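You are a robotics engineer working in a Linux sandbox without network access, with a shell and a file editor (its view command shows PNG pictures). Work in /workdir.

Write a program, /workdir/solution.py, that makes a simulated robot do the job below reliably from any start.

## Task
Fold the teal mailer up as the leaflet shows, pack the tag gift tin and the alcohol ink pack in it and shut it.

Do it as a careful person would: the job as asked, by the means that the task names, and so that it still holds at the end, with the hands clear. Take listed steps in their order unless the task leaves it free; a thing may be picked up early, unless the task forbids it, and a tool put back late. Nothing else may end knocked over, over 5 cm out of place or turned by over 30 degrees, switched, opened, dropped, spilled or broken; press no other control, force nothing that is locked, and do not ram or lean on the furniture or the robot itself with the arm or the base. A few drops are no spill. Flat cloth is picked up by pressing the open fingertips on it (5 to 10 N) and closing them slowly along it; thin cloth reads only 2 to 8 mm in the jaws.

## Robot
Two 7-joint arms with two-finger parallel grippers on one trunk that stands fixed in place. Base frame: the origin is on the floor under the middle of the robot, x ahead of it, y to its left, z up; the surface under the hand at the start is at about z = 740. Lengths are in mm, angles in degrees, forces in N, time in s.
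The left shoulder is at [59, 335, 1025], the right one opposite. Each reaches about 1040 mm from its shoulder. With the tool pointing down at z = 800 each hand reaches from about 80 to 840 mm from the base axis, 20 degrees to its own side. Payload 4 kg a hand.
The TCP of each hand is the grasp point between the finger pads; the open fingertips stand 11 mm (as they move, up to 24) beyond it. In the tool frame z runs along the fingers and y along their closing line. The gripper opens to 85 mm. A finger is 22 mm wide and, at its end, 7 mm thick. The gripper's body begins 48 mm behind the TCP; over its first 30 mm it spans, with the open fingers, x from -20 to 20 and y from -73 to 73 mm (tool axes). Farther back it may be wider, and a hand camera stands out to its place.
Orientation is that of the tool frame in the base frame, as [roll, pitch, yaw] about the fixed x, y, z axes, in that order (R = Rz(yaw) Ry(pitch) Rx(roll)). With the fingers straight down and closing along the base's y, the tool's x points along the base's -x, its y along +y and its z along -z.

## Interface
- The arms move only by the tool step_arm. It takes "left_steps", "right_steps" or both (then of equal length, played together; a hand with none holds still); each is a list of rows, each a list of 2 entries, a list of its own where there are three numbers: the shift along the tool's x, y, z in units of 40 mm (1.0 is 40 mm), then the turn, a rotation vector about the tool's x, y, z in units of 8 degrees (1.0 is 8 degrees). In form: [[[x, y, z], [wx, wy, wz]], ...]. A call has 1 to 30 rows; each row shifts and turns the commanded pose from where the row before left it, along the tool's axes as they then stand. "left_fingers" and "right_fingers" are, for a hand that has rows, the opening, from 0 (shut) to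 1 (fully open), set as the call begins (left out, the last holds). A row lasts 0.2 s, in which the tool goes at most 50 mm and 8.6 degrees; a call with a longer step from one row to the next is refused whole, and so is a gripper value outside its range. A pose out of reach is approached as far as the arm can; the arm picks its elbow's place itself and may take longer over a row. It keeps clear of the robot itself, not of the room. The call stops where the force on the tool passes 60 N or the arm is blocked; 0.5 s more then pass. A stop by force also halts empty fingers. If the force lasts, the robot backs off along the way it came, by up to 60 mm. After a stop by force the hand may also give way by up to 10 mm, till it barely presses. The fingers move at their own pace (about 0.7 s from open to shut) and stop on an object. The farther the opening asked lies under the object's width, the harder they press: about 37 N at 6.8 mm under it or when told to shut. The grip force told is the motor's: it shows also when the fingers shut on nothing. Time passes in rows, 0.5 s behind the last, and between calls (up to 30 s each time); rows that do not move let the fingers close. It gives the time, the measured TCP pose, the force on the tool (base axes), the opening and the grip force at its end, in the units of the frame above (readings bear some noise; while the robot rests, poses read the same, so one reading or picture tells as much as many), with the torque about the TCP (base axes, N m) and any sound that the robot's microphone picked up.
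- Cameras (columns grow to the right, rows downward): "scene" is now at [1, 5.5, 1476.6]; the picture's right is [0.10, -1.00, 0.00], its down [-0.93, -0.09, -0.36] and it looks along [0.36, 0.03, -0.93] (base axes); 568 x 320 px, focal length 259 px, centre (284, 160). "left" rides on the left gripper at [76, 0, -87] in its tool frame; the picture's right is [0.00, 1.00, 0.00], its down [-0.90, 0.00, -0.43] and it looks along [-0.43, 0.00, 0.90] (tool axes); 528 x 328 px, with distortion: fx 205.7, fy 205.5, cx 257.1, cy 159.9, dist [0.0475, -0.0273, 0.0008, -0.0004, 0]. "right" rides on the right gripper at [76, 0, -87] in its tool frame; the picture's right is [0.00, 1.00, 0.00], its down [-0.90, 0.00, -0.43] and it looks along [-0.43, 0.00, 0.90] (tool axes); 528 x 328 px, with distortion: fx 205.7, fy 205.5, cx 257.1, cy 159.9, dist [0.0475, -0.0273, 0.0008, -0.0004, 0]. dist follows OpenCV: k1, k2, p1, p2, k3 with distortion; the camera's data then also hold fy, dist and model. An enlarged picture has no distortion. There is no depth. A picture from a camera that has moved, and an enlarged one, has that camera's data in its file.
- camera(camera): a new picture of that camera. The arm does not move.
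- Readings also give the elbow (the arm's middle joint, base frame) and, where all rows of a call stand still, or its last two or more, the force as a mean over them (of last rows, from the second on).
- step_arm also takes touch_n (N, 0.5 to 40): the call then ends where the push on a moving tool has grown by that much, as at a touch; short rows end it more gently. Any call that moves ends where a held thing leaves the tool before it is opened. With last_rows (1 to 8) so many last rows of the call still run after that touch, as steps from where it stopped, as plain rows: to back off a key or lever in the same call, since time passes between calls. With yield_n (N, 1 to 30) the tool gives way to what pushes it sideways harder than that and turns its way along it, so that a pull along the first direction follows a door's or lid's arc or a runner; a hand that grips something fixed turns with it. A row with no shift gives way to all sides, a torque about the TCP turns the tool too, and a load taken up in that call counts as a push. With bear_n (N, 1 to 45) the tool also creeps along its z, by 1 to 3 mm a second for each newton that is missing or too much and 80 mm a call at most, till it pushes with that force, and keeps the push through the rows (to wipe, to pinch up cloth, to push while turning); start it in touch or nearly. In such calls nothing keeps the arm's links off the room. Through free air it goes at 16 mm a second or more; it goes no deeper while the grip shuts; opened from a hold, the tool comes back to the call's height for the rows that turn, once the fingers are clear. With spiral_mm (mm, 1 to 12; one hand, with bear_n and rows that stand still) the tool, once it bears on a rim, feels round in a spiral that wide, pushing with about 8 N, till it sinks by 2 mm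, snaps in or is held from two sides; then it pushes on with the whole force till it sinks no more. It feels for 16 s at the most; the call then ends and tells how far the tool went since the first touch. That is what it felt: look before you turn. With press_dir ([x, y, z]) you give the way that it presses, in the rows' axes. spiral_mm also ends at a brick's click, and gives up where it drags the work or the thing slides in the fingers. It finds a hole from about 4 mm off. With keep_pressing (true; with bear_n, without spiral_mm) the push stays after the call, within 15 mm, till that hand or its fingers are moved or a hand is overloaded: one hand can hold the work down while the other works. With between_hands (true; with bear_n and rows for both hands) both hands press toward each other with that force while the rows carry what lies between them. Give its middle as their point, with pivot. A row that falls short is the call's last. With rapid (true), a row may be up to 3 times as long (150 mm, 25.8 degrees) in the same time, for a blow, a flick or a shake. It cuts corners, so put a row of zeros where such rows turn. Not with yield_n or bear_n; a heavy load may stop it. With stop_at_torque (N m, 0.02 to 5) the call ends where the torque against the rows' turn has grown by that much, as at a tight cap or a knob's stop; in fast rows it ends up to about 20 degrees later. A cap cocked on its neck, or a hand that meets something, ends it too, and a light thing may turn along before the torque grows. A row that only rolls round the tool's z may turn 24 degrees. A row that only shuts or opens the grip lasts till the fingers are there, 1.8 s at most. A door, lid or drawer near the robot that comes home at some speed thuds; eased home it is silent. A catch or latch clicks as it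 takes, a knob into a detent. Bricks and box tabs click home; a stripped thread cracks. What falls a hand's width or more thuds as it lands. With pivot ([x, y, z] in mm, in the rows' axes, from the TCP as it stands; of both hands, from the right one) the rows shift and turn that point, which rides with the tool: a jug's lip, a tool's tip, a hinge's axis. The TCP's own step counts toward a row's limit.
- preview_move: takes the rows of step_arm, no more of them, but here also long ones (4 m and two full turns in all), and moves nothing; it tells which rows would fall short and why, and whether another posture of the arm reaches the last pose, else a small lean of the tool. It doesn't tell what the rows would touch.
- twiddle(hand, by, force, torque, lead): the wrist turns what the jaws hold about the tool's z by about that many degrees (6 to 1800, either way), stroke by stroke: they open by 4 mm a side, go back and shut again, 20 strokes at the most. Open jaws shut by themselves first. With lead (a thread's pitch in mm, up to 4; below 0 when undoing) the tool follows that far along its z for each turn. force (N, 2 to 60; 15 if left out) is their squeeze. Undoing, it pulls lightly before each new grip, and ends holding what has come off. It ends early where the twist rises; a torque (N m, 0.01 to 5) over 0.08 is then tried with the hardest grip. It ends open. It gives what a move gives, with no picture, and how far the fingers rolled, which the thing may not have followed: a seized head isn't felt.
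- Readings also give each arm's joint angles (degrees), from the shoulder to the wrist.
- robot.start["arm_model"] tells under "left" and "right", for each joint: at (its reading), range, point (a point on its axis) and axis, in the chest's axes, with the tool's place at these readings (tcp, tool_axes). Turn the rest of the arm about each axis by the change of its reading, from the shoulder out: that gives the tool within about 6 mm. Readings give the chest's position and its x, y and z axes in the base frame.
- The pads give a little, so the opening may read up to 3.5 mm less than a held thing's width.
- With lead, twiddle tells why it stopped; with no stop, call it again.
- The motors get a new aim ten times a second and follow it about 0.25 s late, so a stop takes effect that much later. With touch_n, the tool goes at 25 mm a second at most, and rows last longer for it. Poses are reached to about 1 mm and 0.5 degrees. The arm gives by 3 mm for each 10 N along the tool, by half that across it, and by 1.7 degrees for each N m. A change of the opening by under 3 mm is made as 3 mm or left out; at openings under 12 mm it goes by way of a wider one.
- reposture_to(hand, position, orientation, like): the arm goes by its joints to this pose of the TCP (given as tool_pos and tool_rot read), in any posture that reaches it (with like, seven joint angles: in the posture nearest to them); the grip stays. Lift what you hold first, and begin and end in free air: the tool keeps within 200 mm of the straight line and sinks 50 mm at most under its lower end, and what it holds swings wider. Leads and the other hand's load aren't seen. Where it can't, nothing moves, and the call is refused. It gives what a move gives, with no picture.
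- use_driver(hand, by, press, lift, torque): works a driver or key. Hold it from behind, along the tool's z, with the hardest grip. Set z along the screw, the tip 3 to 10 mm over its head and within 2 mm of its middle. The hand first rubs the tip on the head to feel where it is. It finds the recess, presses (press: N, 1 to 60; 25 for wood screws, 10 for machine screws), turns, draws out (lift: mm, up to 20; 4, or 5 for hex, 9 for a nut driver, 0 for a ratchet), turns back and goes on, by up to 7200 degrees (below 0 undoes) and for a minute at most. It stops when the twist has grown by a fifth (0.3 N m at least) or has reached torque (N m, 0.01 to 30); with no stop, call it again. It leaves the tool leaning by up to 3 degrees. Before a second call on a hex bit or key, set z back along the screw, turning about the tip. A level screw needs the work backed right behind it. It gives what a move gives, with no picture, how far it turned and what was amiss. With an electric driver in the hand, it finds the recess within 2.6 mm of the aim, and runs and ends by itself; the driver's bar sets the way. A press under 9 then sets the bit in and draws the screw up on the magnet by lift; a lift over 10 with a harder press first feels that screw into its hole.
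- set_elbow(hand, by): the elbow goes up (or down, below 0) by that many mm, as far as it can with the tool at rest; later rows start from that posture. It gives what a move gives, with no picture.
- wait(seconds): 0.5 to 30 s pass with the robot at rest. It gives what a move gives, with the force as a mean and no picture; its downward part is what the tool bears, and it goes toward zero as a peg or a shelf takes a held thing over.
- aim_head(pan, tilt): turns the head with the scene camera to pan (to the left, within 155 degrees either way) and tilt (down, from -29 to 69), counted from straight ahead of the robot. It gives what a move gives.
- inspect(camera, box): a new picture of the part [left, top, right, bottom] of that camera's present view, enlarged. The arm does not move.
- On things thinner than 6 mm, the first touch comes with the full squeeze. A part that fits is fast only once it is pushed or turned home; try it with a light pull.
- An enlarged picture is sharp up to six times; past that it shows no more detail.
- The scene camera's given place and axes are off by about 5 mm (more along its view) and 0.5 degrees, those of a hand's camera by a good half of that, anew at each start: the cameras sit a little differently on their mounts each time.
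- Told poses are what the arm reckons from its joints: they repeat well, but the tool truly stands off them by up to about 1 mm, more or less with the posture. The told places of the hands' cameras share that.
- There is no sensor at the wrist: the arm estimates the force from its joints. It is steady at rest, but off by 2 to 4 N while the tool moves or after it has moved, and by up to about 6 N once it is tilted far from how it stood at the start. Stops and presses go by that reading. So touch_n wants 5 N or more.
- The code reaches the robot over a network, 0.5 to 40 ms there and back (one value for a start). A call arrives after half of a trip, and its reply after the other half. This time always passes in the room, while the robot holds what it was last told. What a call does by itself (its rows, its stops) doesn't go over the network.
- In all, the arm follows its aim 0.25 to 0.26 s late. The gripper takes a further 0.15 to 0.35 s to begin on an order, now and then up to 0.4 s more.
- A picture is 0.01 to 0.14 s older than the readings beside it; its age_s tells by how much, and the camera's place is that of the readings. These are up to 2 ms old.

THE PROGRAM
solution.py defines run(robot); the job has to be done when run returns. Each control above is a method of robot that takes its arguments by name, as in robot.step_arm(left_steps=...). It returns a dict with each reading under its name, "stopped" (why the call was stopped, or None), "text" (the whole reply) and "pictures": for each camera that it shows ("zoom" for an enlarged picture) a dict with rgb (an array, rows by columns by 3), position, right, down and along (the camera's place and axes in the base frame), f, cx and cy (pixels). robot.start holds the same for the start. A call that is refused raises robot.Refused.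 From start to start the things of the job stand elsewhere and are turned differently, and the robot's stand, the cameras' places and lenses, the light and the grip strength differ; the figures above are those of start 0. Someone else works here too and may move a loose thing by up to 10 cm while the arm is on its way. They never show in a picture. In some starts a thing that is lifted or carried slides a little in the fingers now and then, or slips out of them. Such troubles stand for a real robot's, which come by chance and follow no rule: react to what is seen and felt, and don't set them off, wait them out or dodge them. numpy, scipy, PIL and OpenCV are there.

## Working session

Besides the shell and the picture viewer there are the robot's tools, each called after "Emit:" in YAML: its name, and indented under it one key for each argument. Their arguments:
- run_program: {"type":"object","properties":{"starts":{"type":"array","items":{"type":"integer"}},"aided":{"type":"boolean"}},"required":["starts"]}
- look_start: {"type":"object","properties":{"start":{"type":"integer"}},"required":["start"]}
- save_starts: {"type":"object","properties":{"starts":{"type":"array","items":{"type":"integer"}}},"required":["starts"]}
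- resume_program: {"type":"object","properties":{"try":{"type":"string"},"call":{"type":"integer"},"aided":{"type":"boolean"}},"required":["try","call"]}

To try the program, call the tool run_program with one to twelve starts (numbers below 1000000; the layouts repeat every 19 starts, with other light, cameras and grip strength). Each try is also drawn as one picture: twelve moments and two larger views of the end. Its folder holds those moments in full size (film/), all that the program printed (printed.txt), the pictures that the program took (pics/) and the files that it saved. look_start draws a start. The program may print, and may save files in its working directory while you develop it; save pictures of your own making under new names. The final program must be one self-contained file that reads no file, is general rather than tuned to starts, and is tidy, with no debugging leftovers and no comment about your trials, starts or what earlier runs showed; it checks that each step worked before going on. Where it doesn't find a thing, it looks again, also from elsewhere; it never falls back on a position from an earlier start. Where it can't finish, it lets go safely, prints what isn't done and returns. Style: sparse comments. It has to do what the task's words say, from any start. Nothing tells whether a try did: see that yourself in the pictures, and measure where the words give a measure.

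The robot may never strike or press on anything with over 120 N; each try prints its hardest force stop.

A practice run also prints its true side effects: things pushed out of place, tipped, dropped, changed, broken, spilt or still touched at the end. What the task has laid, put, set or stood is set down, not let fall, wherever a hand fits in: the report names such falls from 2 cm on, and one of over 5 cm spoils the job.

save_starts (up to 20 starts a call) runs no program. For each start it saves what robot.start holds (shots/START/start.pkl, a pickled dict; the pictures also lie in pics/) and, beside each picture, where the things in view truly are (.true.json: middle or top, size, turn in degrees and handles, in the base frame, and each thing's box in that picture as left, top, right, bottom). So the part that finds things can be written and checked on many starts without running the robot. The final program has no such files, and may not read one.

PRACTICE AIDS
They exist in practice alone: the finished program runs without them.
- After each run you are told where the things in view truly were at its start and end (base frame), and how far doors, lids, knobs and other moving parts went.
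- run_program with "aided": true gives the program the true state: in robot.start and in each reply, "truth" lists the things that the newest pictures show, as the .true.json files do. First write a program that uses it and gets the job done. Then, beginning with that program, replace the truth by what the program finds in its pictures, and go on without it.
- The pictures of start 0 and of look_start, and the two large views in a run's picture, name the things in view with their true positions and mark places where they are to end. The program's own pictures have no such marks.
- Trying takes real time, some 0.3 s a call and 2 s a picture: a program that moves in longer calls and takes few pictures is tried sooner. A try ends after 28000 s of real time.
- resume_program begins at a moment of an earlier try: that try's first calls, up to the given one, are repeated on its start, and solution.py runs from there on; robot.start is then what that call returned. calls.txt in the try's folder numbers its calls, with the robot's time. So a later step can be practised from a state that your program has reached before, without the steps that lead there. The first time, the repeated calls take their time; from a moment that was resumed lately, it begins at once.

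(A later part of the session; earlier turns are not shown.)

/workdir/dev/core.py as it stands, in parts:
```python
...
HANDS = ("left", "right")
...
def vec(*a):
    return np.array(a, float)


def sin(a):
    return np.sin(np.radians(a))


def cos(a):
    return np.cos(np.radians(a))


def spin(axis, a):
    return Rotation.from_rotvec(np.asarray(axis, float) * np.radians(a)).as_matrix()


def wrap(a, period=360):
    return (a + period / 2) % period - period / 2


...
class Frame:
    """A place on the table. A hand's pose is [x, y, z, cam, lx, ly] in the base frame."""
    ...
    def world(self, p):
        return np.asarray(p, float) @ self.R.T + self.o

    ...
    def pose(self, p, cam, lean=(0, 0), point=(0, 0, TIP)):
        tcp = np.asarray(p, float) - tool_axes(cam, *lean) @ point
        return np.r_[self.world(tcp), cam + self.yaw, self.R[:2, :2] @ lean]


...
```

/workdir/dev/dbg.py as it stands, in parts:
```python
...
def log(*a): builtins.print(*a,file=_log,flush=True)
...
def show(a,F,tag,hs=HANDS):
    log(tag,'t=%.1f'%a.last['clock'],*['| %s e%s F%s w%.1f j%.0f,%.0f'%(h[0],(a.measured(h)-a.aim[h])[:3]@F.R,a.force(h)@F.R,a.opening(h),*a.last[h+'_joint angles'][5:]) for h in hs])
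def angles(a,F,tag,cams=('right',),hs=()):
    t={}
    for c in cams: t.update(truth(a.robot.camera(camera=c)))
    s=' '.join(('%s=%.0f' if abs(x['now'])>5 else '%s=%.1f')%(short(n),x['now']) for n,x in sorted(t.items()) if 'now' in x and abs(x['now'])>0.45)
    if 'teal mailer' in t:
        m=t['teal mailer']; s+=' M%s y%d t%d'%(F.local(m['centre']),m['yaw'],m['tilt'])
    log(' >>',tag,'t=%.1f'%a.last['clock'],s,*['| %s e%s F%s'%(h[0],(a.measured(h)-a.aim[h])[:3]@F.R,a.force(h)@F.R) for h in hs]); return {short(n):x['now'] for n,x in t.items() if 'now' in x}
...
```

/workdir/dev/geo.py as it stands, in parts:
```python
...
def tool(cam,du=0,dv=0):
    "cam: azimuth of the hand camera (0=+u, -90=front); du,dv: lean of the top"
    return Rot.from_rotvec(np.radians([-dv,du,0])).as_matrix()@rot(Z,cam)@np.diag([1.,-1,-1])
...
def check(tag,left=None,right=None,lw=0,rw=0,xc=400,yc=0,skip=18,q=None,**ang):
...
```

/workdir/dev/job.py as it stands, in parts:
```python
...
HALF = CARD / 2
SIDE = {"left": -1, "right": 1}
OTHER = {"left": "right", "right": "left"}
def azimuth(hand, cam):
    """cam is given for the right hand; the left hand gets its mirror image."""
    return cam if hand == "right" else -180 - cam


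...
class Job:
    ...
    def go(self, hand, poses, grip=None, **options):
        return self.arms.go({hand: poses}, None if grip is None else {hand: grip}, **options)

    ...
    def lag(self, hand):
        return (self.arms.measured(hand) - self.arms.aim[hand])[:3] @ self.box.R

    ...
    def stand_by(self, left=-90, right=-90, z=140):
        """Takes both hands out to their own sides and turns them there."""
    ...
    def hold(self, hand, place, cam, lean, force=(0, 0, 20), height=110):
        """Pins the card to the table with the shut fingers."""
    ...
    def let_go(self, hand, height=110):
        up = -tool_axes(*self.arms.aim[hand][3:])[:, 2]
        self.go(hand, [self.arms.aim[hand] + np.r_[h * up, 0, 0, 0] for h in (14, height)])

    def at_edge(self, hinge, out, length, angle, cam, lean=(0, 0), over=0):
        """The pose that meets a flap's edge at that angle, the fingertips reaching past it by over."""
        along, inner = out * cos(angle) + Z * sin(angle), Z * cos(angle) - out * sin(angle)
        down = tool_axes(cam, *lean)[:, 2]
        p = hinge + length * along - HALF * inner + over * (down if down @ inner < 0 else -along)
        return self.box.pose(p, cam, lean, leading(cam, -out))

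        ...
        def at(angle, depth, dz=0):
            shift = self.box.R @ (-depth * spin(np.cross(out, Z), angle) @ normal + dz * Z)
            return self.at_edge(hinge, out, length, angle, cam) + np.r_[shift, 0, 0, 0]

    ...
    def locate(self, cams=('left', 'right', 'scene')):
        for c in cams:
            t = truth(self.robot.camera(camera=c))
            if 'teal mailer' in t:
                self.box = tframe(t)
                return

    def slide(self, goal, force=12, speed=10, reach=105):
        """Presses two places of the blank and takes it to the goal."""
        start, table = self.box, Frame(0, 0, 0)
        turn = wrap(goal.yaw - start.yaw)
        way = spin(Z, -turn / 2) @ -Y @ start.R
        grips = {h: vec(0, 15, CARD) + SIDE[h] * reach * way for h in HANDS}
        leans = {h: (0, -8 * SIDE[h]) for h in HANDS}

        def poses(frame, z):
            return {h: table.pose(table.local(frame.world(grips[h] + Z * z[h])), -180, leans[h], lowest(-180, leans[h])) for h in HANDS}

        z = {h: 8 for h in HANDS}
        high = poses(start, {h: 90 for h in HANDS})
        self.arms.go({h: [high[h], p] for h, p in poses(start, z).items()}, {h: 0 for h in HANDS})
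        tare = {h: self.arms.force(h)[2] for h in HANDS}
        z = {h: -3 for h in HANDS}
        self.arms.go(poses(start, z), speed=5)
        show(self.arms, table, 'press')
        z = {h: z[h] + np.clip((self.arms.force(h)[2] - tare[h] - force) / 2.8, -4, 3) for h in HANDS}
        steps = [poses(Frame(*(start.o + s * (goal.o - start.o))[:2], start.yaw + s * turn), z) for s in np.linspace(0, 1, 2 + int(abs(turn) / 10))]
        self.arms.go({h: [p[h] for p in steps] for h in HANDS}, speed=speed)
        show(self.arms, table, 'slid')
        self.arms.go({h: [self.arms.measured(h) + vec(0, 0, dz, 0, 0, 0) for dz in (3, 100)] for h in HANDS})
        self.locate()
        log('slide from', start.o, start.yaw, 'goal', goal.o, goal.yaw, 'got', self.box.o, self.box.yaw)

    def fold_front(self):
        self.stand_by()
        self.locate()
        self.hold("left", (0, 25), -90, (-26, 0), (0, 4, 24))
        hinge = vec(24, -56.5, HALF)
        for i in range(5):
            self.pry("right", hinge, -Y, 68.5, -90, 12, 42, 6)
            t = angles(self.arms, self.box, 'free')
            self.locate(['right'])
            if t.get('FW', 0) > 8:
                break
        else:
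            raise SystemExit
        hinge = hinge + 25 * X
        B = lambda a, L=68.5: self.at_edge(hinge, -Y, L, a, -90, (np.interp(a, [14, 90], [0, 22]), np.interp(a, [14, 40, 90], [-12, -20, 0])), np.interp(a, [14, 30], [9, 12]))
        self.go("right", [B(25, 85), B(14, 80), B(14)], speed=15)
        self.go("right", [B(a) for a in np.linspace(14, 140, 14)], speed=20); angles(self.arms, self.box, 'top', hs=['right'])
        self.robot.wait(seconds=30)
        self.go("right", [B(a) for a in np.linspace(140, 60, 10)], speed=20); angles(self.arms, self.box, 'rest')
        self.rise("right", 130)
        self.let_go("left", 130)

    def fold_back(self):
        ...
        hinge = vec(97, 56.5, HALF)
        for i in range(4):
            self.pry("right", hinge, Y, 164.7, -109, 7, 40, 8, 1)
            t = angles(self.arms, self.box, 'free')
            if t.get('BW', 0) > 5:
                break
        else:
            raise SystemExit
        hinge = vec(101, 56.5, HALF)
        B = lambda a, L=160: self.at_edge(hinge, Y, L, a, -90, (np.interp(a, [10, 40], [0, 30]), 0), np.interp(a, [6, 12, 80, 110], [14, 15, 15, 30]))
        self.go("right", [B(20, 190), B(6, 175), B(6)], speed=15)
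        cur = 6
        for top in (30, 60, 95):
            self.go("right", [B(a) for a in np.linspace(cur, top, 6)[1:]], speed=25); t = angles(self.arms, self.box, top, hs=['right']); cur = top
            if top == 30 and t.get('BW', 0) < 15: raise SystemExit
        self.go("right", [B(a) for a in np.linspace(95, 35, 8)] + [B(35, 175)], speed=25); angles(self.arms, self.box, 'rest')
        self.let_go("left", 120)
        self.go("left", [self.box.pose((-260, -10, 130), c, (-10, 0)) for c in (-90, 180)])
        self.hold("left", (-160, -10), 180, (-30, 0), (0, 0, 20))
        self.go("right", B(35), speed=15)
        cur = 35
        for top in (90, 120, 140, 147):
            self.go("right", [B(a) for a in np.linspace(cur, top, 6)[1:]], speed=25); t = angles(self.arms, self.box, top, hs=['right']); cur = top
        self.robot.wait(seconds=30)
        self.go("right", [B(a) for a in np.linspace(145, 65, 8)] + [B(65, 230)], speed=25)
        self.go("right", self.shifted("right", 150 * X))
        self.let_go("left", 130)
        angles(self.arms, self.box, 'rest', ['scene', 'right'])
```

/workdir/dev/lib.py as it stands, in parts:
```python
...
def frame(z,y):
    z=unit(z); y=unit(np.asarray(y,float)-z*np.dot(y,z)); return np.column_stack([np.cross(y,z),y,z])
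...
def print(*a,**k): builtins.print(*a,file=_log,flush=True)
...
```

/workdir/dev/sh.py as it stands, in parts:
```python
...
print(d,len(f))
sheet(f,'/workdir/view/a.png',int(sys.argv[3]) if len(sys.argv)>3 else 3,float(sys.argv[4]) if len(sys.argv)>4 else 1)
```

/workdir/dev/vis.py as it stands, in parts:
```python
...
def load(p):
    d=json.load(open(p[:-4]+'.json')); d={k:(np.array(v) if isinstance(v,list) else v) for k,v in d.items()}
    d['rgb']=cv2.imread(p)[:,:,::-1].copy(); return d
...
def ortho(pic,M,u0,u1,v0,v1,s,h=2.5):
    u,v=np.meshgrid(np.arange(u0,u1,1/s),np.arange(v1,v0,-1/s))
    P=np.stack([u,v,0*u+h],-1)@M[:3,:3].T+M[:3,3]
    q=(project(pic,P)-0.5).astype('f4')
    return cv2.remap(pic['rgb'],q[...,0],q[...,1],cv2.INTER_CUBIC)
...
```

Emit:
run_program:
  starts: [10]
  aided: true

```text
start 10: the program ran to its end; ended at 33 s after 31 calls; force stops 0; side effects: none; picture: runs/026_start10/film.png
truly, at the start (base frame, mm): teal mailer middle [390.0, 22.0, 741.0], turned -80.0 degrees; tag gift tin middle [386.0, 327.0, 748.0], turned -40.0 degrees; teal mailer inside top [393.0, 23.0, 743.0], turned -80.0 degrees; alcohol ink pack middle [401.0, -374.0, 754.0], turned -28.0 degrees; teal mailer left back ear middle [458.0, 151.0, 741.0], turned to 0.0 degrees (shut 90.0, open 0.0); teal mailer left lid wing middle [549.0, 159.0, 741.0], turned to 0.0 degrees (shut 90.0, open 0.0); teal mailer left inner wall middle [355.0, 222.0, 741.0], turned to 0.0 degrees (shut 90.0, open 0.0); teal mailer left wall top middle [361.0, 186.0, 741.0], turned to 0.0 degrees (shut 90.0, open 0.0); teal mailer left outer wall middle [368.0, 148.0, 741.0], turned to -0.0 degrees (shut 90.0, open 0.0); teal mailer right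 inner wall middle [424.0, -178.0, 741.0], turned to 0.0 degrees (shut 90.0, open 0.0); teal mailer right wall top middle [418.0, -141.0, 741.0], turned to 0.0 degrees (shut 90.0, open 0.0); teal mailer right back ear middle [498.0, -76.0, 741.0], turned to 0.0 degrees (shut 90.0, open 0.0); teal mailer back wall middle [479.0, 38.0, 741.0], turned to -0.0 degrees (shut 90.0, open 0.0); teal mailer lid middle [567.0, 53.0, 741.0], turned to -0.0 degrees (shut 90.0, open 0.0); teal mailer right outer wall middle [411.0, -104.0, 741.0], turned to -0.0 degrees (shut 90.0, open 0.0); teal mailer right lid wing middle [586.0, -53.0, 741.0], turned to 0.0 degrees (shut 90.0, open 0.0)
truly, at the end (base frame, mm): teal mailer middle [338.0, 8.0, 741.0], turned -91.0 degrees; tag gift tin middle [386.0, 327.0, 748.0], turned -40.0 degrees; teal mailer inside top [342.0, 8.0, 743.0], turned -91.0 degrees; alcohol ink pack middle [401.0, -374.0, 754.0], turned -28.0 degrees; teal mailer left outer wall middle [340.0, 136.0, 741.0], turned to -0.0 degrees (shut 90.0, open 0.0); teal mailer right outer wall middle [336.0, -120.0, 741.0], turned to 0.0 degrees (shut 90.0, open 0.0); teal mailer left wall top middle [340.0, 174.0, 742.0], turned to 0.2 degrees (shut 90.0, open 0.0); teal mailer right wall top middle [335.0, -158.0, 742.0], turned to 0.3 degrees (shut 90.0, open 0.0); teal mailer right back ear middle [426.0, -109.0, 742.0], turned to 0.1 degrees (shut 90.0, open 0.0); teal mailer left back ear middle [429.0, 122.0, 742.0], turned to 0.1 degrees (shut 90.0, open 0.0); teal mailer left inner wall middle [341.0, 211.0, 742.0], turned to 0.1 degrees (shut 90.0, open 0.0); teal mailer left front ear middle [250.0, 124.0, 742.0], turned to 0.2 degrees (shut 90.0, open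 0.0); teal mailer right inner wall middle [335.0, -195.0, 742.0], turned to 0.1 degrees (shut 90.0, open 0.0); teal mailer right front ear middle [247.0, -106.0, 742.0], turned to 0.2 degrees (shut 90.0, open 0.0); teal mailer back wall middle [429.0, 7.0, 741.0], turned to 0.0 degrees (shut 90.0, open 0.0); teal mailer front wall middle [247.0, 9.0, 742.0], turned to 0.3 degrees (shut 90.0, open 0.0)
truly, parts that move: teal mailer left back ear turns from 90 (shut) to 0 (open) degrees: 0 at the start, 0 to 0.1 on the way, 0.1 at the end; teal mailer left lid wing turns from 90 (shut) to 0 (open) degrees: 0 at the start, 0 to 0 on the way, 0 at the end; teal mailer left inner wall turns from 90 (shut) to 0 (open) degrees: 0 at the start, 0 to 0.1 on the way, 0.1 at the end; teal mailer left wall top turns from 90 (shut) to 0 (open) degrees: 0 at the start, 0 to 0.2 on the way, 0.2 at the end; teal mailer left outer wall turns from 90 (shut) to 0 (open) degrees: -0 at the start, -0 to -0 on the way, -0 at the end; teal mailer right inner wall turns from 90 (shut) to 0 (open) degrees: 0 at the start, 0 to 0.2 on the way, 0.1 at the end; teal mailer right wall top turns from 90 (shut) to 0 (open) degrees: 0 at the start, 0 to 0.4 on the way, 0.3 at the end; teal mailer right back ear turns from 90 (shut) to 0 (open) degrees: 0 at the start, 0 to 0.1 on the way, 0.1 at the end
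```

```bash
cd /workdir; dev/lg
```

```text
== slide(Frame(330,0,-90),6,25)
press t=4.0 | l e[-0. -0.2 1.8] F[-0.6 -0.4 5.9] w0.0 j20,139 | r e[-0.1 0. 1.8] F[-3. 0.7 4.8] w0.0 j29,113
slid t=5.6 | l e[0.8 0.2 2.2] F[2.3 1.6 6.1] w0.0 j16,132 | r e[1.5 0.8 2.2] F[1.4 1.6 6.6] w0.0 j17,104
slide from [390. 22. 740.] -80.0 goal [330. 0. 740.] -90 got [353. 5. 740.] -84.0
== slide(Frame(330,0,-120),6,25)
press t=9.5 | l e[-0.5 0. 1.9] F[-0.4 0.1 6.8] w0.0 j14,130 | r e[0.3 -0.5 2.2] F[0.4 -0.9 4.1] w0.0 j27,112
slid t=11.3 | l e[0.2 -0.4 2. ] F[0. 0.8 5.8] w0.0 j19,134 | r e[2.2 0.5 2.7] F[2.7 -0.2 6.2] w0.0 j13,100
slide from [353. 5. 740.] -84.0 goal [330. 0. 740.] -120 got [342. -1. 740.] -95.0
== slide(Frame(330,0,-90),12,25)
press t=15.2 | l e[0.5 -0.1 1.8] F[0.7 0.6 6.8] w0.0 j17,132 | r e[0.5 -0.2 2.2] F[1. -2.5 4.4] w0.0 j20,106
slid t=16.1 | l e[3.8 -1.4 3.8] F[5. -1.9 6.7] w0.0 j14,130 | r e[2.1 -0.4 4.5] F[2.2 -3.6 12.7] w0.0 j20,106
slide from [342. -1. 740.] -95.0 goal [330. 0. 740.] -90 got [339. 0. 740.] -94.0
== slide(Frame(370,0,-90),6,10)
press t=19.9 | l e[0.5 -0.7 2. ] F[-0.6 0.1 5.2] w0.0 j17,131 | r e[0.4 0.2 1.9] F[-0.3 -2.1 5.6] w0.0 j19,106
slid t=21.4 | l e[-0.6 -1.1 2.1] F[-2.4 0.2 7.5] w0.0 j20,135 | r e[-0.4 0.5 2.2] F[-3.2 -1.2 7.5] w0.0 j25,111
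slide from [339. 0. 740.] -94.0 goal [370. 0. 740.] -90 got [362. 0. 740.] -93.0
== slide(Frame(320,0,-90),18,25)
press t=25.2 | l e[-0.1 -1.1 1.9] F[-0.4 -1.2 4.8] w0.0 j19,134 | r e[0.5 0.4 2. ] F[1.1 -0.6 4.4] w0.0 j23,108
slid t=26.4 | l e[3.6 -1.2 5.6] F[5.3 0.8 13.8] w0.0 j13,128 | r e[4.6 1.5 6. ] F[5.1 -3.4 13. ] w0.0 j17,102
slide from [362. 0. 740.] -93.0 goal [320. 0. 740.] -90 got [330. 1. 740.] -91.0
== slide(Frame(340,10,-90),6,10)
press t=30.3 | l e[-0.3 -0.8 2.1] F[-1.5 0.4 6.5] w0.0 j14,130 | r e[0.8 0.4 1.9] F[-0.4 -1.7 5.5] w0.0 j19,104
slid t=31.4 | l e[-0.9 -2. 1.7] F[-2.3 -1.7 6.4] w0.0 j15,132 | r e[-0.7 -0.4 2. ] F[-2.3 -3.1 6.9] w0.0 j21,105
slide from [330. 1. 740.] -91.0 goal [340. 10. 740.] -90 got [338. 8. 740.] -91.0
```

```bash
cd /workdir; python3 - <<'E'
import sys,json,glob; sys.path.insert(0,'dev')
from vis import *
o=[]
for n in range(19):
    f=sorted(glob.glob('shots/%d/pics/*scene.png'%n))[0]; p=load(f)
    M=np.array([[0,1,0,0],[-1,0,0,0],[0,0,1,740],[0,0,0,1.]])
    im=ortho(p,M,-700,700,100,950,0.27,0)[:,:,::-1].copy()
    for x in (200,400,600,800): cv2.line(im,(0,int((950-x)*.27)),(12,int((950-x)*.27)),(0,0,255),1)
    d=json.load(open(f[:-4]+'.true.json')); d=d if isinstance(d,list) else d['things']; t={k['name']:k for k in d}
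    cv2.putText(im,str(n),(14,16),0,0.6,(0,0,255),2); o.append(im)
    print(n,*['%d,%d,%d'%(*t[k]['centre'][:2],t[k]['yaw']) for k in('teal mailer','tag gift tin','alcohol ink pack') if k in t],sep=' | ')
o.append(o[0]*0)
cv2.imwrite('view/a.png',np.vstack([np.hstack(o[i:i+4]) for i in range(0,20,4)]))
E
```

```text
0 | 399,45,-73 | 485,301,7 | 506,-289,54
1 | 476,-12,-135 | 508,356,76 | 485,-325,-85
2 | 346,-35,-89 | 335,317,138 | 421,-365,-41
3 | 394,47,-120 | 424,364,-69 | 513,-338,-155
4 | 493,-87,-30 | 460,277,-22 | 404,-349,-136
5 | 501,32,-93 | 541,350,-101 | 487,-311,-136
6 | 455,28,154 | 332,317,175 | 437,-321,22
7 | 414,-1,-135 | 366,387,106 | 348,-377,85
8 | 404,59,-55 | 352,383,142 | 450,-270,-167
9 | 510,47,-51 | 492,387,127 | 495,-405,-34
10 | 390,22,-80 | 386,327,-40 | 401,-374,-28
11 | 475,105,-61 | 412,453,-84 | 415,-292,117
12 | 391,36,-118 | 443,395,111 | 393,-314,53
13 | 523,114,-58 | 503,381,-147 | 549,-365,62
14 | 501,-71,-169 | 496,270,-32 | 393,-383,-28
15 | 580,77,150 | 503,342,158 | 488,-371,67
16 | 515,68,-135 | 531,330,116 | 556,-318,101
17 | 477,-61,-166 | 439,183,88 | 472,-430,8
18 | 422,-121,-68 | 517,280,-142 | 480,-449,-75
```

View /workdir/view/a.png

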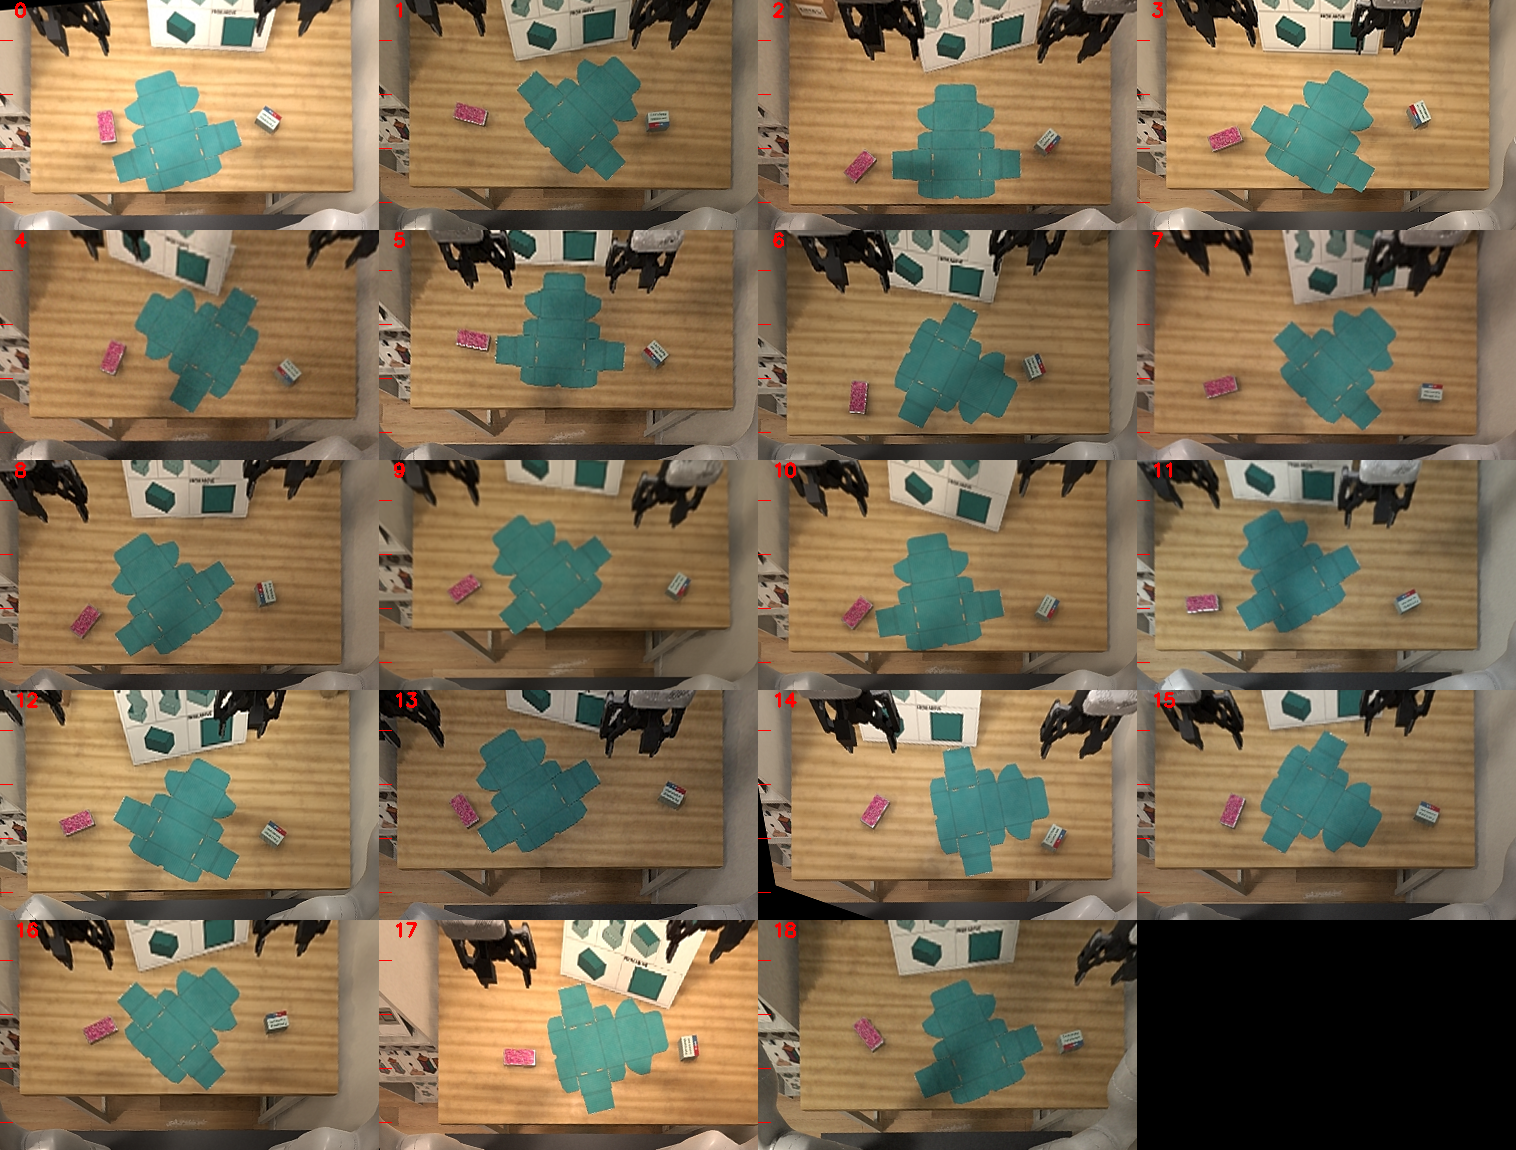

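```bash
cd /workdir; dev/g <<'E'
import math
def ear(back,th,lean,cam=-180,r=35,z=35,W=80):
    s=1 if back else -1
    H=A(89.8,s*(56.5+z/math.tan(math.radians(W))),z); c,n=math.cos(math.radians(th)),math.sin(math.radians(th))
    d=A(c,-s*n,0); nn=A(n,s*c,0)
    return at(tool(cam,*lean),H+r*d+(11*abs(n)+9*abs(c)+1.5)*nn)
for th,lean in((-25,(32,-12)),(0,(32,-12)),(20,(30,-14)),(45,(26,-16)),(70,(20,-16)),(90,(14,-14)),(120,(8,-12))):
    check('back %d'%th,left=hp((-135,0),-90,0,0),right=ear(1,th,lean),fw=82,bw=80,be=(0,max(th,0)),skip=30)
for th,lean in((-25,(15,-10)),(0,(15,-10)),(45,(12,-5)),(90,(10,0)),(120,(8,0))):
    check('front %d'%th,left=hp((-135,0),-90,0,0),right=ear(0,th,lean),fw=82,bw=80,be=(0,60),fe=(0,max(th,0)),skip=30)
check('hold',right=hp((155,0),-90,12,0),fw=82,bw=80,be=(0,60),fe=(0,60))
check('hold',right=hp((150,0),-180,5,0),fw=82,bw=80,be=(0,60),fe=(0,60))
check('hold',left=hp((-150,0),0,-5,0),right=ear(1,120,(8,-12)),fw=82,bw=80)
E
```

```text
back -25 | l Low 33 Ltop 35 tbl 35 ik 0 j6 36 j7 107 wr[ 400.  135. 1076.] | r Rbe 2 Rwing 2 tbl 52 ik 0 j6 -15 j7 -18 wr[ 425. -291. 1051.] | hh 181
back 0 | l Low 33 Ltop 35 tbl 35 ik 0 j6 36 j7 107 wr[ 400.  135. 1076.] | r Rbe 8 Rwing 9 tbl 52 ik 0 j6 -3 j7 -27 wr[ 408. -300. 1051.] | hh 187
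back 20 | l Low 33 Ltop 35 tbl 35 ik 0 j6 36 j7 107 wr[ 400.  135. 1076.] | r Rbe 7 Rwing 8 tbl 52 ik 0 j6 -6 j7 29 wr[ 387. -293. 1055.] | hh 182
back 45 | l Low 33 Ltop 35 tbl 35 ik 0 j6 36 j7 107 wr[ 400.  135. 1076.] | r Rwing 0 Rbe 7 tbl 53 ik 0 j6 -16 j7 22 wr[ 360. -270. 1062.] | hh 170
back 70 | l Low 33 Ltop 35 tbl 35 ik 0 j6 36 j7 107 wr[ 400.  135. 1076.] | r Rwing 8 Rbe 9 tbl 56 ik 0 j6 -15 j7 9 wr[ 345. -228. 1076.] | hh 146
back 90 | l Low 33 Ltop 35 tbl 35 ik 0 j6 36 j7 107 wr[ 400.  135. 1076.] | r Rbe 9 Rwing 11 tbl 59 ik 0 j6 3 j7 -9 wr[ 348. -182. 1089.] | hh 120
back 120 | l Low 33 Ltop 35 tbl 35 ik 0 j6 36 j7 107 wr[ 400.  135. 1076.] | r Rbe 8 Rwing 11 tbl 62 ik 0 j6 20 j7 -0 wr[ 356. -132. 1098.] | hh 92
front -25 | l Low 33 Ltop 35 tbl 35 ik 0 j6 36 j7 107 wr[ 400.  135. 1076.] | r Rfe 14 fw 25 tbl 60 ik 0 j6 22 j7 -56 wr[ 252. -201. 1092.] | hh 135
front 0 | l Low 33 Ltop 35 tbl 35 ik 0 j6 36 j7 107 wr[ 400.  135. 1076.] | r Rfe 8 fw 31 tbl 60 ik 0 j6 -11 j7 4 wr[ 270. -211. 1092.] | hh 143
front 45 | l Low 33 Ltop 35 tbl 35 ik 0 j6 36 j7 107 wr[ 400.  135. 1076.] | r Rfe 8 fw 30 tbl 63 ik 0 j6 26 j7 -9 wr[ 322. -195. 1100.] | hh 137
front 90 | l Low 33 Ltop 35 tbl 35 ik 0 j6 36 j7 107 wr[ 400.  135. 1076.] | r Rfe 4 fw 14 tbl 65 ik 0 j6 36 j7 6 wr[ 373. -160. 1104.] | hh 110
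front 120 | l Low 33 Ltop 35 tbl 35 ik 0 j6 36 j7 107 wr[ 400.  135. 1076.] | r Rfe 1 fw 13 tbl 66 ik 0 j6 39 j7 5 wr[ 376. -132. 1105.] | hh 89
hold | r Rfe 9 Rbe 10 tbl 21 ik 0 j6 29 j7 106 wr[ 400. -218. 1071.]
hold | r Rbe 8 Rfe 9 tbl 22 ik 0 j6 39 j7 8 wr[ 400. -168. 1076.]
hold | l Lwing 10 Lfe 17 tbl 22 ik 0 j6 25 j7 36 wr[ 400.  168. 1076.] | r Rwing 11 lid 12 tbl 50 ik 0 j6 20 j7 -0 wr[ 356. -132. 1098.] | hh 57
```

```bash
cd /workdir; python3 - <<'E'
s=open('dev/job.py').read()
a=s.index("    def slide("); b=s.index("    def fold_front")
s=s[:a]+'''    def shove(self, goal, seat, start, cam, flip=1):
        """Cages the blank between two fingertips that slide on the table, and takes it to the goal."""
        box = self.box

        def poses(frame, place, z):
            return {h: frame.pose((flip * SIDE[h] * place[0], place[1], z[h]), azimuth(h, cam) + 90 * (1 - flip)) for h in HANDS}

        def move(*stages, **options):
            self.arms.go({h: [s[h] for s in stages] for h in HANDS}, {h: 0 for h in HANDS}, **options)

        move(*(poses(box, start, dict.fromkeys(HANDS, z)) for z in (90, 6)))
        z = dict.fromkeys(HANDS, -2)
        move(poses(box, start, z), speed=4)
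        z = {h: z[h] + self.lag(h)[2] - 0.7 for h in HANDS}
        show(self.arms, box, 'touch')
        move(poses(box, seat, z), speed=8)
        turn, hub = wrap(goal.yaw - box.yaw), vec(0, 67, 0)
        frames = []
        for s in np.linspace(0, 1, 3 + int(abs(turn) / 8))[1:]:
            yaw = box.yaw + s * turn
            frames.append(Frame(*((1 - s) * box.world(hub) + s * goal.world(hub) - spin(Z, yaw) @ hub)[:2], yaw))
        move(*(poses(f, seat, z) for f in frames), speed=18)
        show(self.arms, box, 'shoved')
        move(*(poses(frames[-1], start, dict.fromkeys(HANDS, z)) for z in (8, 100)))
        self.locate()
        log('slide from', box.o, box.yaw, 'goal', goal.o, goal.yaw, 'got', self.box.o, self.box.yaw)

    def turn(self, goal):
        self.stand_by(0, -180)
        self.shove(goal, (120.5, 129.5), (150, 139), -180)

    def advance(self, goal):
        self.stand_by()
        self.locate()
        self.shove(goal, (149.5, -69), (163, -83), -90)

'''+s[b:]
a=s.index("        hinge = vec(101, 56.5, HALF)")
s=s[:a]+'''        hinge = vec(101, 56.5, HALF)
        B = lambda a, L=160: self.at_edge(hinge, Y, L, a, -90, (np.interp(a, [10, 40, 75, 115], [0, 28, 28, 5]), np.interp(a, [60, 120], [0, 8])), np.interp(a, [6, 12, 80, 110], [14, 15, 15, 30]))
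        self.go("right", [B(20, 190), B(6, 175), B(6)], speed=15)
        cur = 6
        for top in (30, 74):
            self.go("right", [B(a) for a in np.linspace(cur, top, 6)[1:]], speed=25); t = angles(self.arms, self.box, top, hs=['right']); cur = top
            if top == 30 and t.get('BW', 0) < 15: raise SystemExit
        self.go("right", [B(a) for a in np.linspace(74, 30, 6)], speed=25)
        self.let_go("left", 120)
        self.hold("left", (-195, -10), -90, (-15, 0), (0, 0, 20))
        cur = 30
        for top in (70, 100, 130, 147):
            self.go("right", [B(a) for a in np.linspace(cur, top, 6)[1:]], speed=25); t = angles(self.arms, self.box, top, hs=['right']); cur = top
        self.robot.wait(seconds=20)
        self.go("right", [B(a) for a in np.linspace(145, 68, 8)] + [B(68, 190)], speed=25)
        self.go("right", self.box.pose((190, 150, 170), -90))
        self.let_go("left", 130)
        angles(self.arms, self.box, 'rest', ['scene', 'right'])

    def fold_ears(self, hand):
        s, other = SIDE[hand], OTHER[hand]
        cam = azimuth(hand, -180)
        self.stand_by(0, -180)
        self.locate()
        self.hold(other, (-s * 152, -5), azimuth(other, -180), (-s * 6, 0))
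        for back in (1, -1):
            def at(a, r=35, z=35):
                along, outer = vec(s * cos(a), -back * sin(a), 0), vec(s * sin(a), back * cos(a), 0)
                p = vec(s * 89.8, back * 62.5, z) + r * along + (11 * abs(sin(a)) + 9 * abs(cos(a)) + 1.5) * outer
                if back > 0:
                    lean = np.interp(a, [45, 70, 120], [33, 24, 8]), np.interp(a, [0, 45, 120], [-12, -16, -12])
                else:
                    lean = np.interp(a, [0, 120], [12, 8]), np.interp(a, [0, 70], [-8, 0])
                return self.box.pose(p, cam, (s * lean[0], lean[1]))

            self.go(hand, [at(-18, 95, 110), at(-18, 95), at(-25, 45), at(-20)])
            self.go(hand, [at(a) for a in np.linspace(-10, 122, 12)], speed=12)
            angles(self.arms, self.box, 'over', [hand], [hand])
            self.robot.wait(seconds=3)
            self.go(hand, [at(a) for a in np.linspace(110, 50, 4)] + [at(50, 45) + np.r_[self.box.R @ vec(s * 50, -back * 20, 70), 0, 0, 0]], speed=25)
            angles(self.arms, self.box, 'rest', [hand], [hand])
        self.let_go(other, 130)
'''
s=s.replace("self.robot.wait(seconds=30)","self.robot.wait(seconds=15)")
open('dev/job.py','w').write(s)
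E
dev/mk 'turn(Frame(340,10,-125))' 'turn(Frame(320,10,-90))' 'fold_back()' 'advance(Frame(470,10,-90))' 'fold_front()' 'fold_ears("right")' 'fold_ears("left")' 'stand_by()'
```

```text
(no output)
```

Emit:
run_program:
  starts: [10]
  aided: true

```text
start 10: the program ran to its end; ended at 101 s after 60 calls; force stops 1, the hardest at 79 N; side effects: none; picture: runs/027_start10/film.png
truly, at the start (base frame, mm): teal mailer middle [390.0, 22.0, 741.0], turned -80.0 degrees; tag gift tin middle [386.0, 327.0, 748.0], turned -40.0 degrees; teal mailer inside top [393.0, 23.0, 743.0], turned -80.0 degrees; alcohol ink pack middle [401.0, -374.0, 754.0], turned -28.0 degrees; teal mailer left back ear middle [458.0, 151.0, 741.0], turned to 0.0 degrees (shut 90.0, open 0.0); teal mailer left lid wing middle [549.0, 159.0, 741.0], turned to 0.0 degrees (shut 90.0, open 0.0); teal mailer left inner wall middle [355.0, 222.0, 741.0], turned to 0.0 degrees (shut 90.0, open 0.0); teal mailer left wall top middle [361.0, 186.0, 741.0], turned to 0.0 degrees (shut 90.0, open 0.0); teal mailer left outer wall middle [368.0, 148.0, 741.0], turned to -0.0 degrees (shut 90.0, open 0.0); teal mailer right inner wall middle [424.0, -178.0, 741.0], turned to 0.0 degrees (shut 90.0, open 0.0); teal mailer right wall top middle [418.0, -141.0, 741.0], turned to 0.0 degrees (shut 90.0, open 0.0); teal mailer right back ear middle [498.0, -76.0, 741.0], turned to 0.0 degrees (shut 90.0, open 0.0); teal mailer back wall middle [479.0, 38.0, 741.0], turned to -0.0 degrees (shut 90.0, open 0.0); teal mailer lid middle [567.0, 53.0, 741.0], turned to -0.0 degrees (shut 90.0, open 0.0); teal mailer right outer wall middle [411.0, -104.0, 741.0], turned to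 -0.0 degrees (shut 90.0, open 0.0); teal mailer right lid wing middle [586.0, -53.0, 741.0], turned to 0.0 degrees (shut 90.0, open 0.0)
truly, at the end (base frame, mm): teal mailer middle [314.0, 18.0, 742.0], turned -92.0 degrees; tag gift tin middle [386.0, 327.0, 748.0], turned -40.0 degrees; teal mailer inside top [318.0, 18.0, 743.0], turned -92.0 degrees; alcohol ink pack middle [401.0, -374.0, 754.0], turned -28.0 degrees; teal mailer right front ear middle [220.0, -93.0, 741.0], turned to -0.1 degrees (shut 90.0, open 0.0); teal mailer left front ear middle [229.0, 137.0, 742.0], turned to 0.1 degrees (shut 90.0, open 0.0); teal mailer right wall top middle [308.0, -147.0, 742.0], turned to 0.0 degrees (shut 90.0, open 0.0); teal mailer right outer wall middle [309.0, -110.0, 742.0], turned to 0.0 degrees (shut 90.0, open 0.0); teal mailer left wall top middle [320.0, 184.0, 742.0], turned to -0.5 degrees (shut 90.0, open 0.0); teal mailer left outer wall middle [319.0, 146.0, 742.0], turned to 0.1 degrees (shut 90.0, open 0.0); teal mailer right inner wall middle [306.0, -185.0, 742.0], turned to 0.0 degrees (shut 90.0, open 0.0); teal mailer left inner wall middle [322.0, 221.0, 742.0], turned to 0.4 degrees (shut 90.0, open 0.0); teal mailer right back ear middle [373.0, -99.0, 774.0], turned to -0.9 degrees (shut 90.0, open 0.0); teal mailer left back ear middle [381.0, 131.0, 774.0], turned to -0.9 degrees (shut 90.0, open 0.0); teal mailer front wall middle [223.0, 22.0, 742.0], turned to 0.0 degrees (shut 90.0, open 0.0); teal mailer right lid wing middle [387.0, -92.0, 864.0], turned to 1.5 degrees (shut 90.0, open 0.0)
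truly, parts that move: teal mailer left back ear turns from 90 (shut) to 0 (open) degrees: 0 at the start, -5.7 to 0 on the way, -0.9 at the end; teal mailer left lid wing turns from 90 (shut) to 0 (open) degrees: 0 at the start, 0 to 0 on the way, 0 at the end; teal mailer left inner wall turns from 90 (shut) to 0 (open) degrees: 0 at the start, 0 to 0.7 on the way, 0.4 at the end; teal mailer left wall top turns from 90 (shut) to 0 (open) degrees: 0 at the start, -0.6 to 0 on the way, -0.5 at the end; teal mailer left outer wall turns from 90 (shut) to 0 (open) degrees: -0 at the start, -0.2 to 0.4 on the way, 0.1 at the end; teal mailer right inner wall turns from 90 (shut) to 0 (open) degrees: 0 at the start, 0 to 0 on the way, 0 at the end; teal mailer right wall top turns from 90 (shut) to 0 (open) degrees: 0 at the start, 0 to 0 on the way, 0 at the end; teal mailer right back ear turns from 90 (shut) to 0 (open) degrees: 0 at the start, -5.7 to 0 on the way, -0.9 at the end
```

```bash
cd /workdir; dev/lg
```

```text
== turn(Frame(340,10,-125))
touch t=8.4 | l e[-0.1 -0. 1.4] F[0.3 0.2 4.6] w0.0 j35,46 | r e[0. 0.6 1.8] F[-0.7 -1. 4.1] w0.0 j48,56
shoved t=13.2 | l e[-0.1 -0.2 0.5] F[-1. 1. 2.7] w0.0 j49,70 | r e[0.4 -0.5 0.9] F[0.2 0.8 -0.9] w0.0 j21,13
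slide from [390. 22. 740.] -80.0 goal [340. 10. 740.] -125 got [344. 15. 740.] -125.0
== turn(Frame(320,10,-90))
touch t=19.9 | l e[-0.2 0.5 1.3] F[0.8 0.3 2.6] w0.0 j50,75 | r e[0.3 0.2 1.7] F[1.2 -0.3 5. ] w0.0 j21,13
shoved t=24.1 | l e[-0.7 0.1 0.7] F[0.9 3.2 3. ] w0.0 j32,43 | r e[1.2 0.2 0.9] F[4.9 -0.1 5.9] w0.0 j36,37
slide from [344. 15. 740.] -125.0 goal [320. 10. 740.] -90 got [319. 13. 740.] -92.0
== fold_back()
hold t=38.1 | l e[2.4 1.2 8.4] F[-1.9 -1.7 19.9] w0.0 j13,119
 pry felt 7.3 lag 5.8 depth 2.8
 >> pried t=44.5 BW=30 LID=15 RLW=7 M[0. 0. 1.] y-92 t0 | r e[2. 5. 1.2] F[2.8 7.5 1.7]
 >> free t=45.5 BW=6 LID=-2.0 RLW=0.8 M[0. 0. 1.] y-92 t0
 >> 30 t=49.8 BW=24 LID=9 RLW=0.9 M[0. -1. 1.] y-92 t0 | r e[1.9 5.4 1.4] F[2.9 5.8 0.4]
 >> 74 t=51.5 BW=68 LID=10 RLW=3.9 M[0. -1. 1.] y-92 t0 | r e[-0.4 0.9 -1.5] F[0.3 -0.7 -0.7]
hold t=59.3 | l e[0.9 0.1 5.4] F[-1. -0.3 18.3] w0.0 j4,143
 >> 70 t=60.8 BW=64 LIW=0.5 LID=6 RLW=1.8 M[-4.8 -7.2 2. ] y-93 t0 | r e[-0.2 0.7 -0.3] F[0.8 -0.3 -1.1]
 >> 100 t=62.4 BW=92 LIW=0.7 LWT=-0.6 LID=6 RLW=3.6 M[-4.8 -7.2 2. ] y-93 t0 | r e[-0.3 0.9 -0.2] F[0.7 -0.5 0.7]
 >> 130 t=64.0 LIW=0.7 LWT=-0.6 LID=6 RLW=3.7 M[-4.8 -7.2 2. ] y-93 t0 | r e[-0.1 1.2 -0.7] F[1.6 0.9 0.3]
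 >> 147 t=65.5 LBE=-2.3 LIW=0.7 LWT=-0.5 LID=12 RBE=-2.3 RLW=10 M[-4.8 -7.2 2. ] y-93 t0 | r e[-0.5 1.5 -0.2] F[0.4 3.7 1.5]
 >> rest t=92.4 LBE=-0.9 LWT=-0.5 LID=1.3 RBE=-0.9 RLW=1.5 M[-4.8 -7.2 2. ] y-93 t0
== advance(Frame(470,10,-90))
touch t=98.5 | l e[0.2 0.9 0.1] F[1.5 -0. 0.8] w0.0 j48,53 | r e[0.3 -1. 1. ] F[-0.8 -0.8 -1. ] w0.0 j11,71
 TEXT t=100.9 stopped in row 4 (right hand): the force on the tool passed its limit at 79 N (the readings are from after the stop); the commanded pose is now the measured one
ABORT
```

View /workdir/runs/027_start10/film.png

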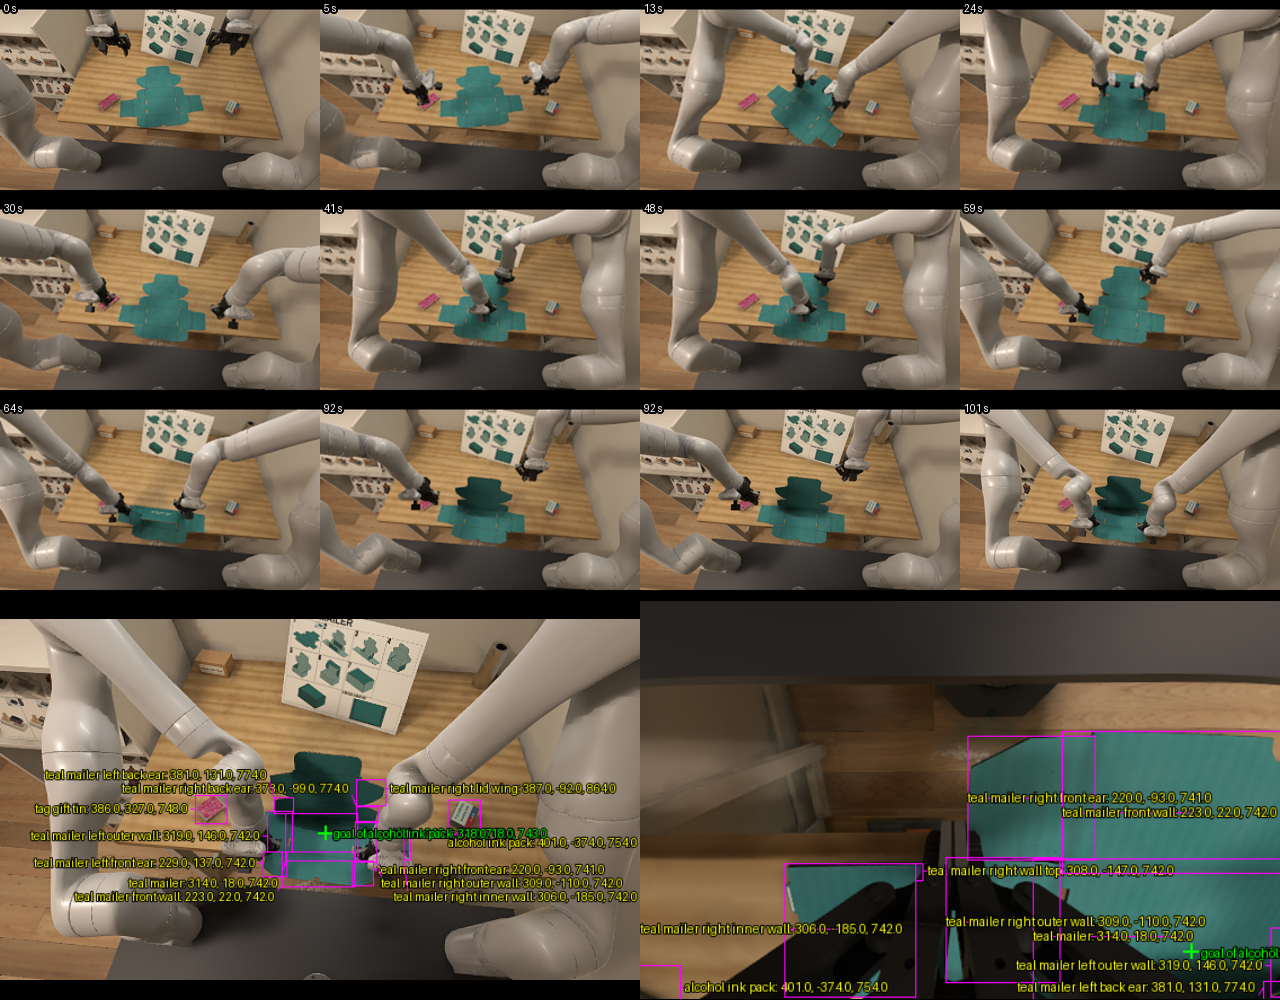

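```bash
cd /workdir; sed -i 's/np.linspace(74, 30, 6)/np.linspace(74, 22, 6)/; s/        cur = 30$/        cur = 22/' dev/job.py; dev/mk 'turn(Frame(355,10,-90))' 'fold_back()' 'advance(Frame(470,10,-90))' 'fold_front()' 'fold_ears("right")' 'fold_ears("left")' 'stand_by()'
```

```text
(no output)
```

Emit:
run_program:
  starts: [10]
  aided: true

```text
start 10: the program ran to its end; ended at 218 s after 133 calls; force stops 0; side effects: none; picture: runs/028_start10/film.png
truly, at the start (base frame, mm): teal mailer middle [390.0, 22.0, 741.0], turned -80.0 degrees; tag gift tin middle [386.0, 327.0, 748.0], turned -40.0 degrees; teal mailer inside top [393.0, 23.0, 743.0], turned -80.0 degrees; alcohol ink pack middle [401.0, -374.0, 754.0], turned -28.0 degrees; teal mailer left back ear middle [458.0, 151.0, 741.0], turned to 0.0 degrees (shut 90.0, open 0.0); teal mailer left lid wing middle [549.0, 159.0, 741.0], turned to 0.0 degrees (shut 90.0, open 0.0); teal mailer left inner wall middle [355.0, 222.0, 741.0], turned to 0.0 degrees (shut 90.0, open 0.0); teal mailer left wall top middle [361.0, 186.0, 741.0], turned to 0.0 degrees (shut 90.0, open 0.0); teal mailer left outer wall middle [368.0, 148.0, 741.0], turned to -0.0 degrees (shut 90.0, open 0.0); teal mailer right inner wall middle [424.0, -178.0, 741.0], turned to 0.0 degrees (shut 90.0, open 0.0); teal mailer right wall top middle [418.0, -141.0, 741.0], turned to 0.0 degrees (shut 90.0, open 0.0); teal mailer right back ear middle [498.0, -76.0, 741.0], turned to 0.0 degrees (shut 90.0, open 0.0); teal mailer back wall middle [479.0, 38.0, 741.0], turned to -0.0 degrees (shut 90.0, open 0.0); teal mailer lid middle [567.0, 53.0, 741.0], turned to -0.0 degrees (shut 90.0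, open 0.0); teal mailer right outer wall middle [411.0, -104.0, 741.0], turned to -0.0 degrees (shut 90.0, open 0.0); teal mailer right lid wing middle [586.0, -53.0, 741.0], turned to 0.0 degrees (shut 90.0, open 0.0)
truly, at the end (base frame, mm): teal mailer middle [491.0, 2.0, 741.0], turned -86.0 degrees; tag gift tin middle [386.0, 327.0, 748.0], turned -40.0 degrees; teal mailer inside top [495.0, 2.0, 743.0], turned -86.0 degrees; alcohol ink pack middle [401.0, -374.0, 754.0], turned -28.0 degrees; teal mailer right inner wall middle [506.0, -201.0, 743.0], turned to 1.0 degrees (shut 90.0, open 0.0); teal mailer right wall top middle [503.0, -164.0, 742.0], turned to 1.2 degrees (shut 90.0, open 0.0); teal mailer right lid wing middle [587.0, -99.0, 861.0], turned to 4.5 degrees (shut 90.0, open 0.0); teal mailer left inner wall middle [476.0, 204.0, 743.0], turned to 0.8 degrees (shut 90.0, open 0.0); teal mailer left front ear middle [423.0, 112.0, 775.0], turned to 3.4 degrees (shut 90.0, open 0.0); teal mailer right front ear middle [440.0, -118.0, 774.0], turned to 2.6 degrees (shut 90.0, open 0.0); teal mailer left wall top middle [479.0, 167.0, 742.0], turned to 1.1 degrees (shut 90.0, open 0.0); teal mailer right back ear middle [558.0, -108.0, 775.0], turned to 17.0 degrees (shut 90.0, open 0.0); teal mailer right outer wall middle [501.0, -126.0, 741.0], turned to -0.0 degrees (shut 90.0, open 0.0); teal mailer left outer wall middle [482.0, 129.0, 741.0], turned to 0.0 degrees (shut 90.0, open 0.0); teal mailer left lid wing middle [560.0, 110.0, 865.0], turned to 35.0 degrees (shut 90.0, open 0.0); teal mailer left back ear middle [528.0, 108.0, 779.0], turned to 57.2 degrees (shut 90.0, open 0.0)
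truly, parts that move: teal mailer left back ear turns from 90 (shut) to 0 (open) degrees: 0 at the start, -6.7 to 103.3 on the way, 57.2 at the end; teal mailer left lid wing turns from 90 (shut) to 0 (open) degrees: 0 at the start, -10.2 to 66 on the way, 35 at the end; teal mailer left inner wall turns from 90 (shut) to 0 (open) degrees: 0 at the start, 0 to 0.8 on the way, 0.8 at the end; teal mailer left wall top turns from 90 (shut) to 0 (open) degrees: 0 at the start, -0.6 to 2 on the way, 1.1 at the end; teal mailer left outer wall turns from 90 (shut) to 0 (open) degrees: -0 at the start, -1.6 to 2.4 on the way, 0 at the end; teal mailer right inner wall turns from 90 (shut) to 0 (open) degrees: 0 at the start, 0 to 2.6 on the way, 1 at the end; teal mailer right wall top turns from 90 (shut) to 0 (open) degrees: 0 at the start, 0 to 3.3 on the way, 1.2 at the end; teal mailer right back ear turns from 90 (shut) to 0 (open) degrees: 0 at the start, -6.7 to 36.8 on the way, 17 at the end
```

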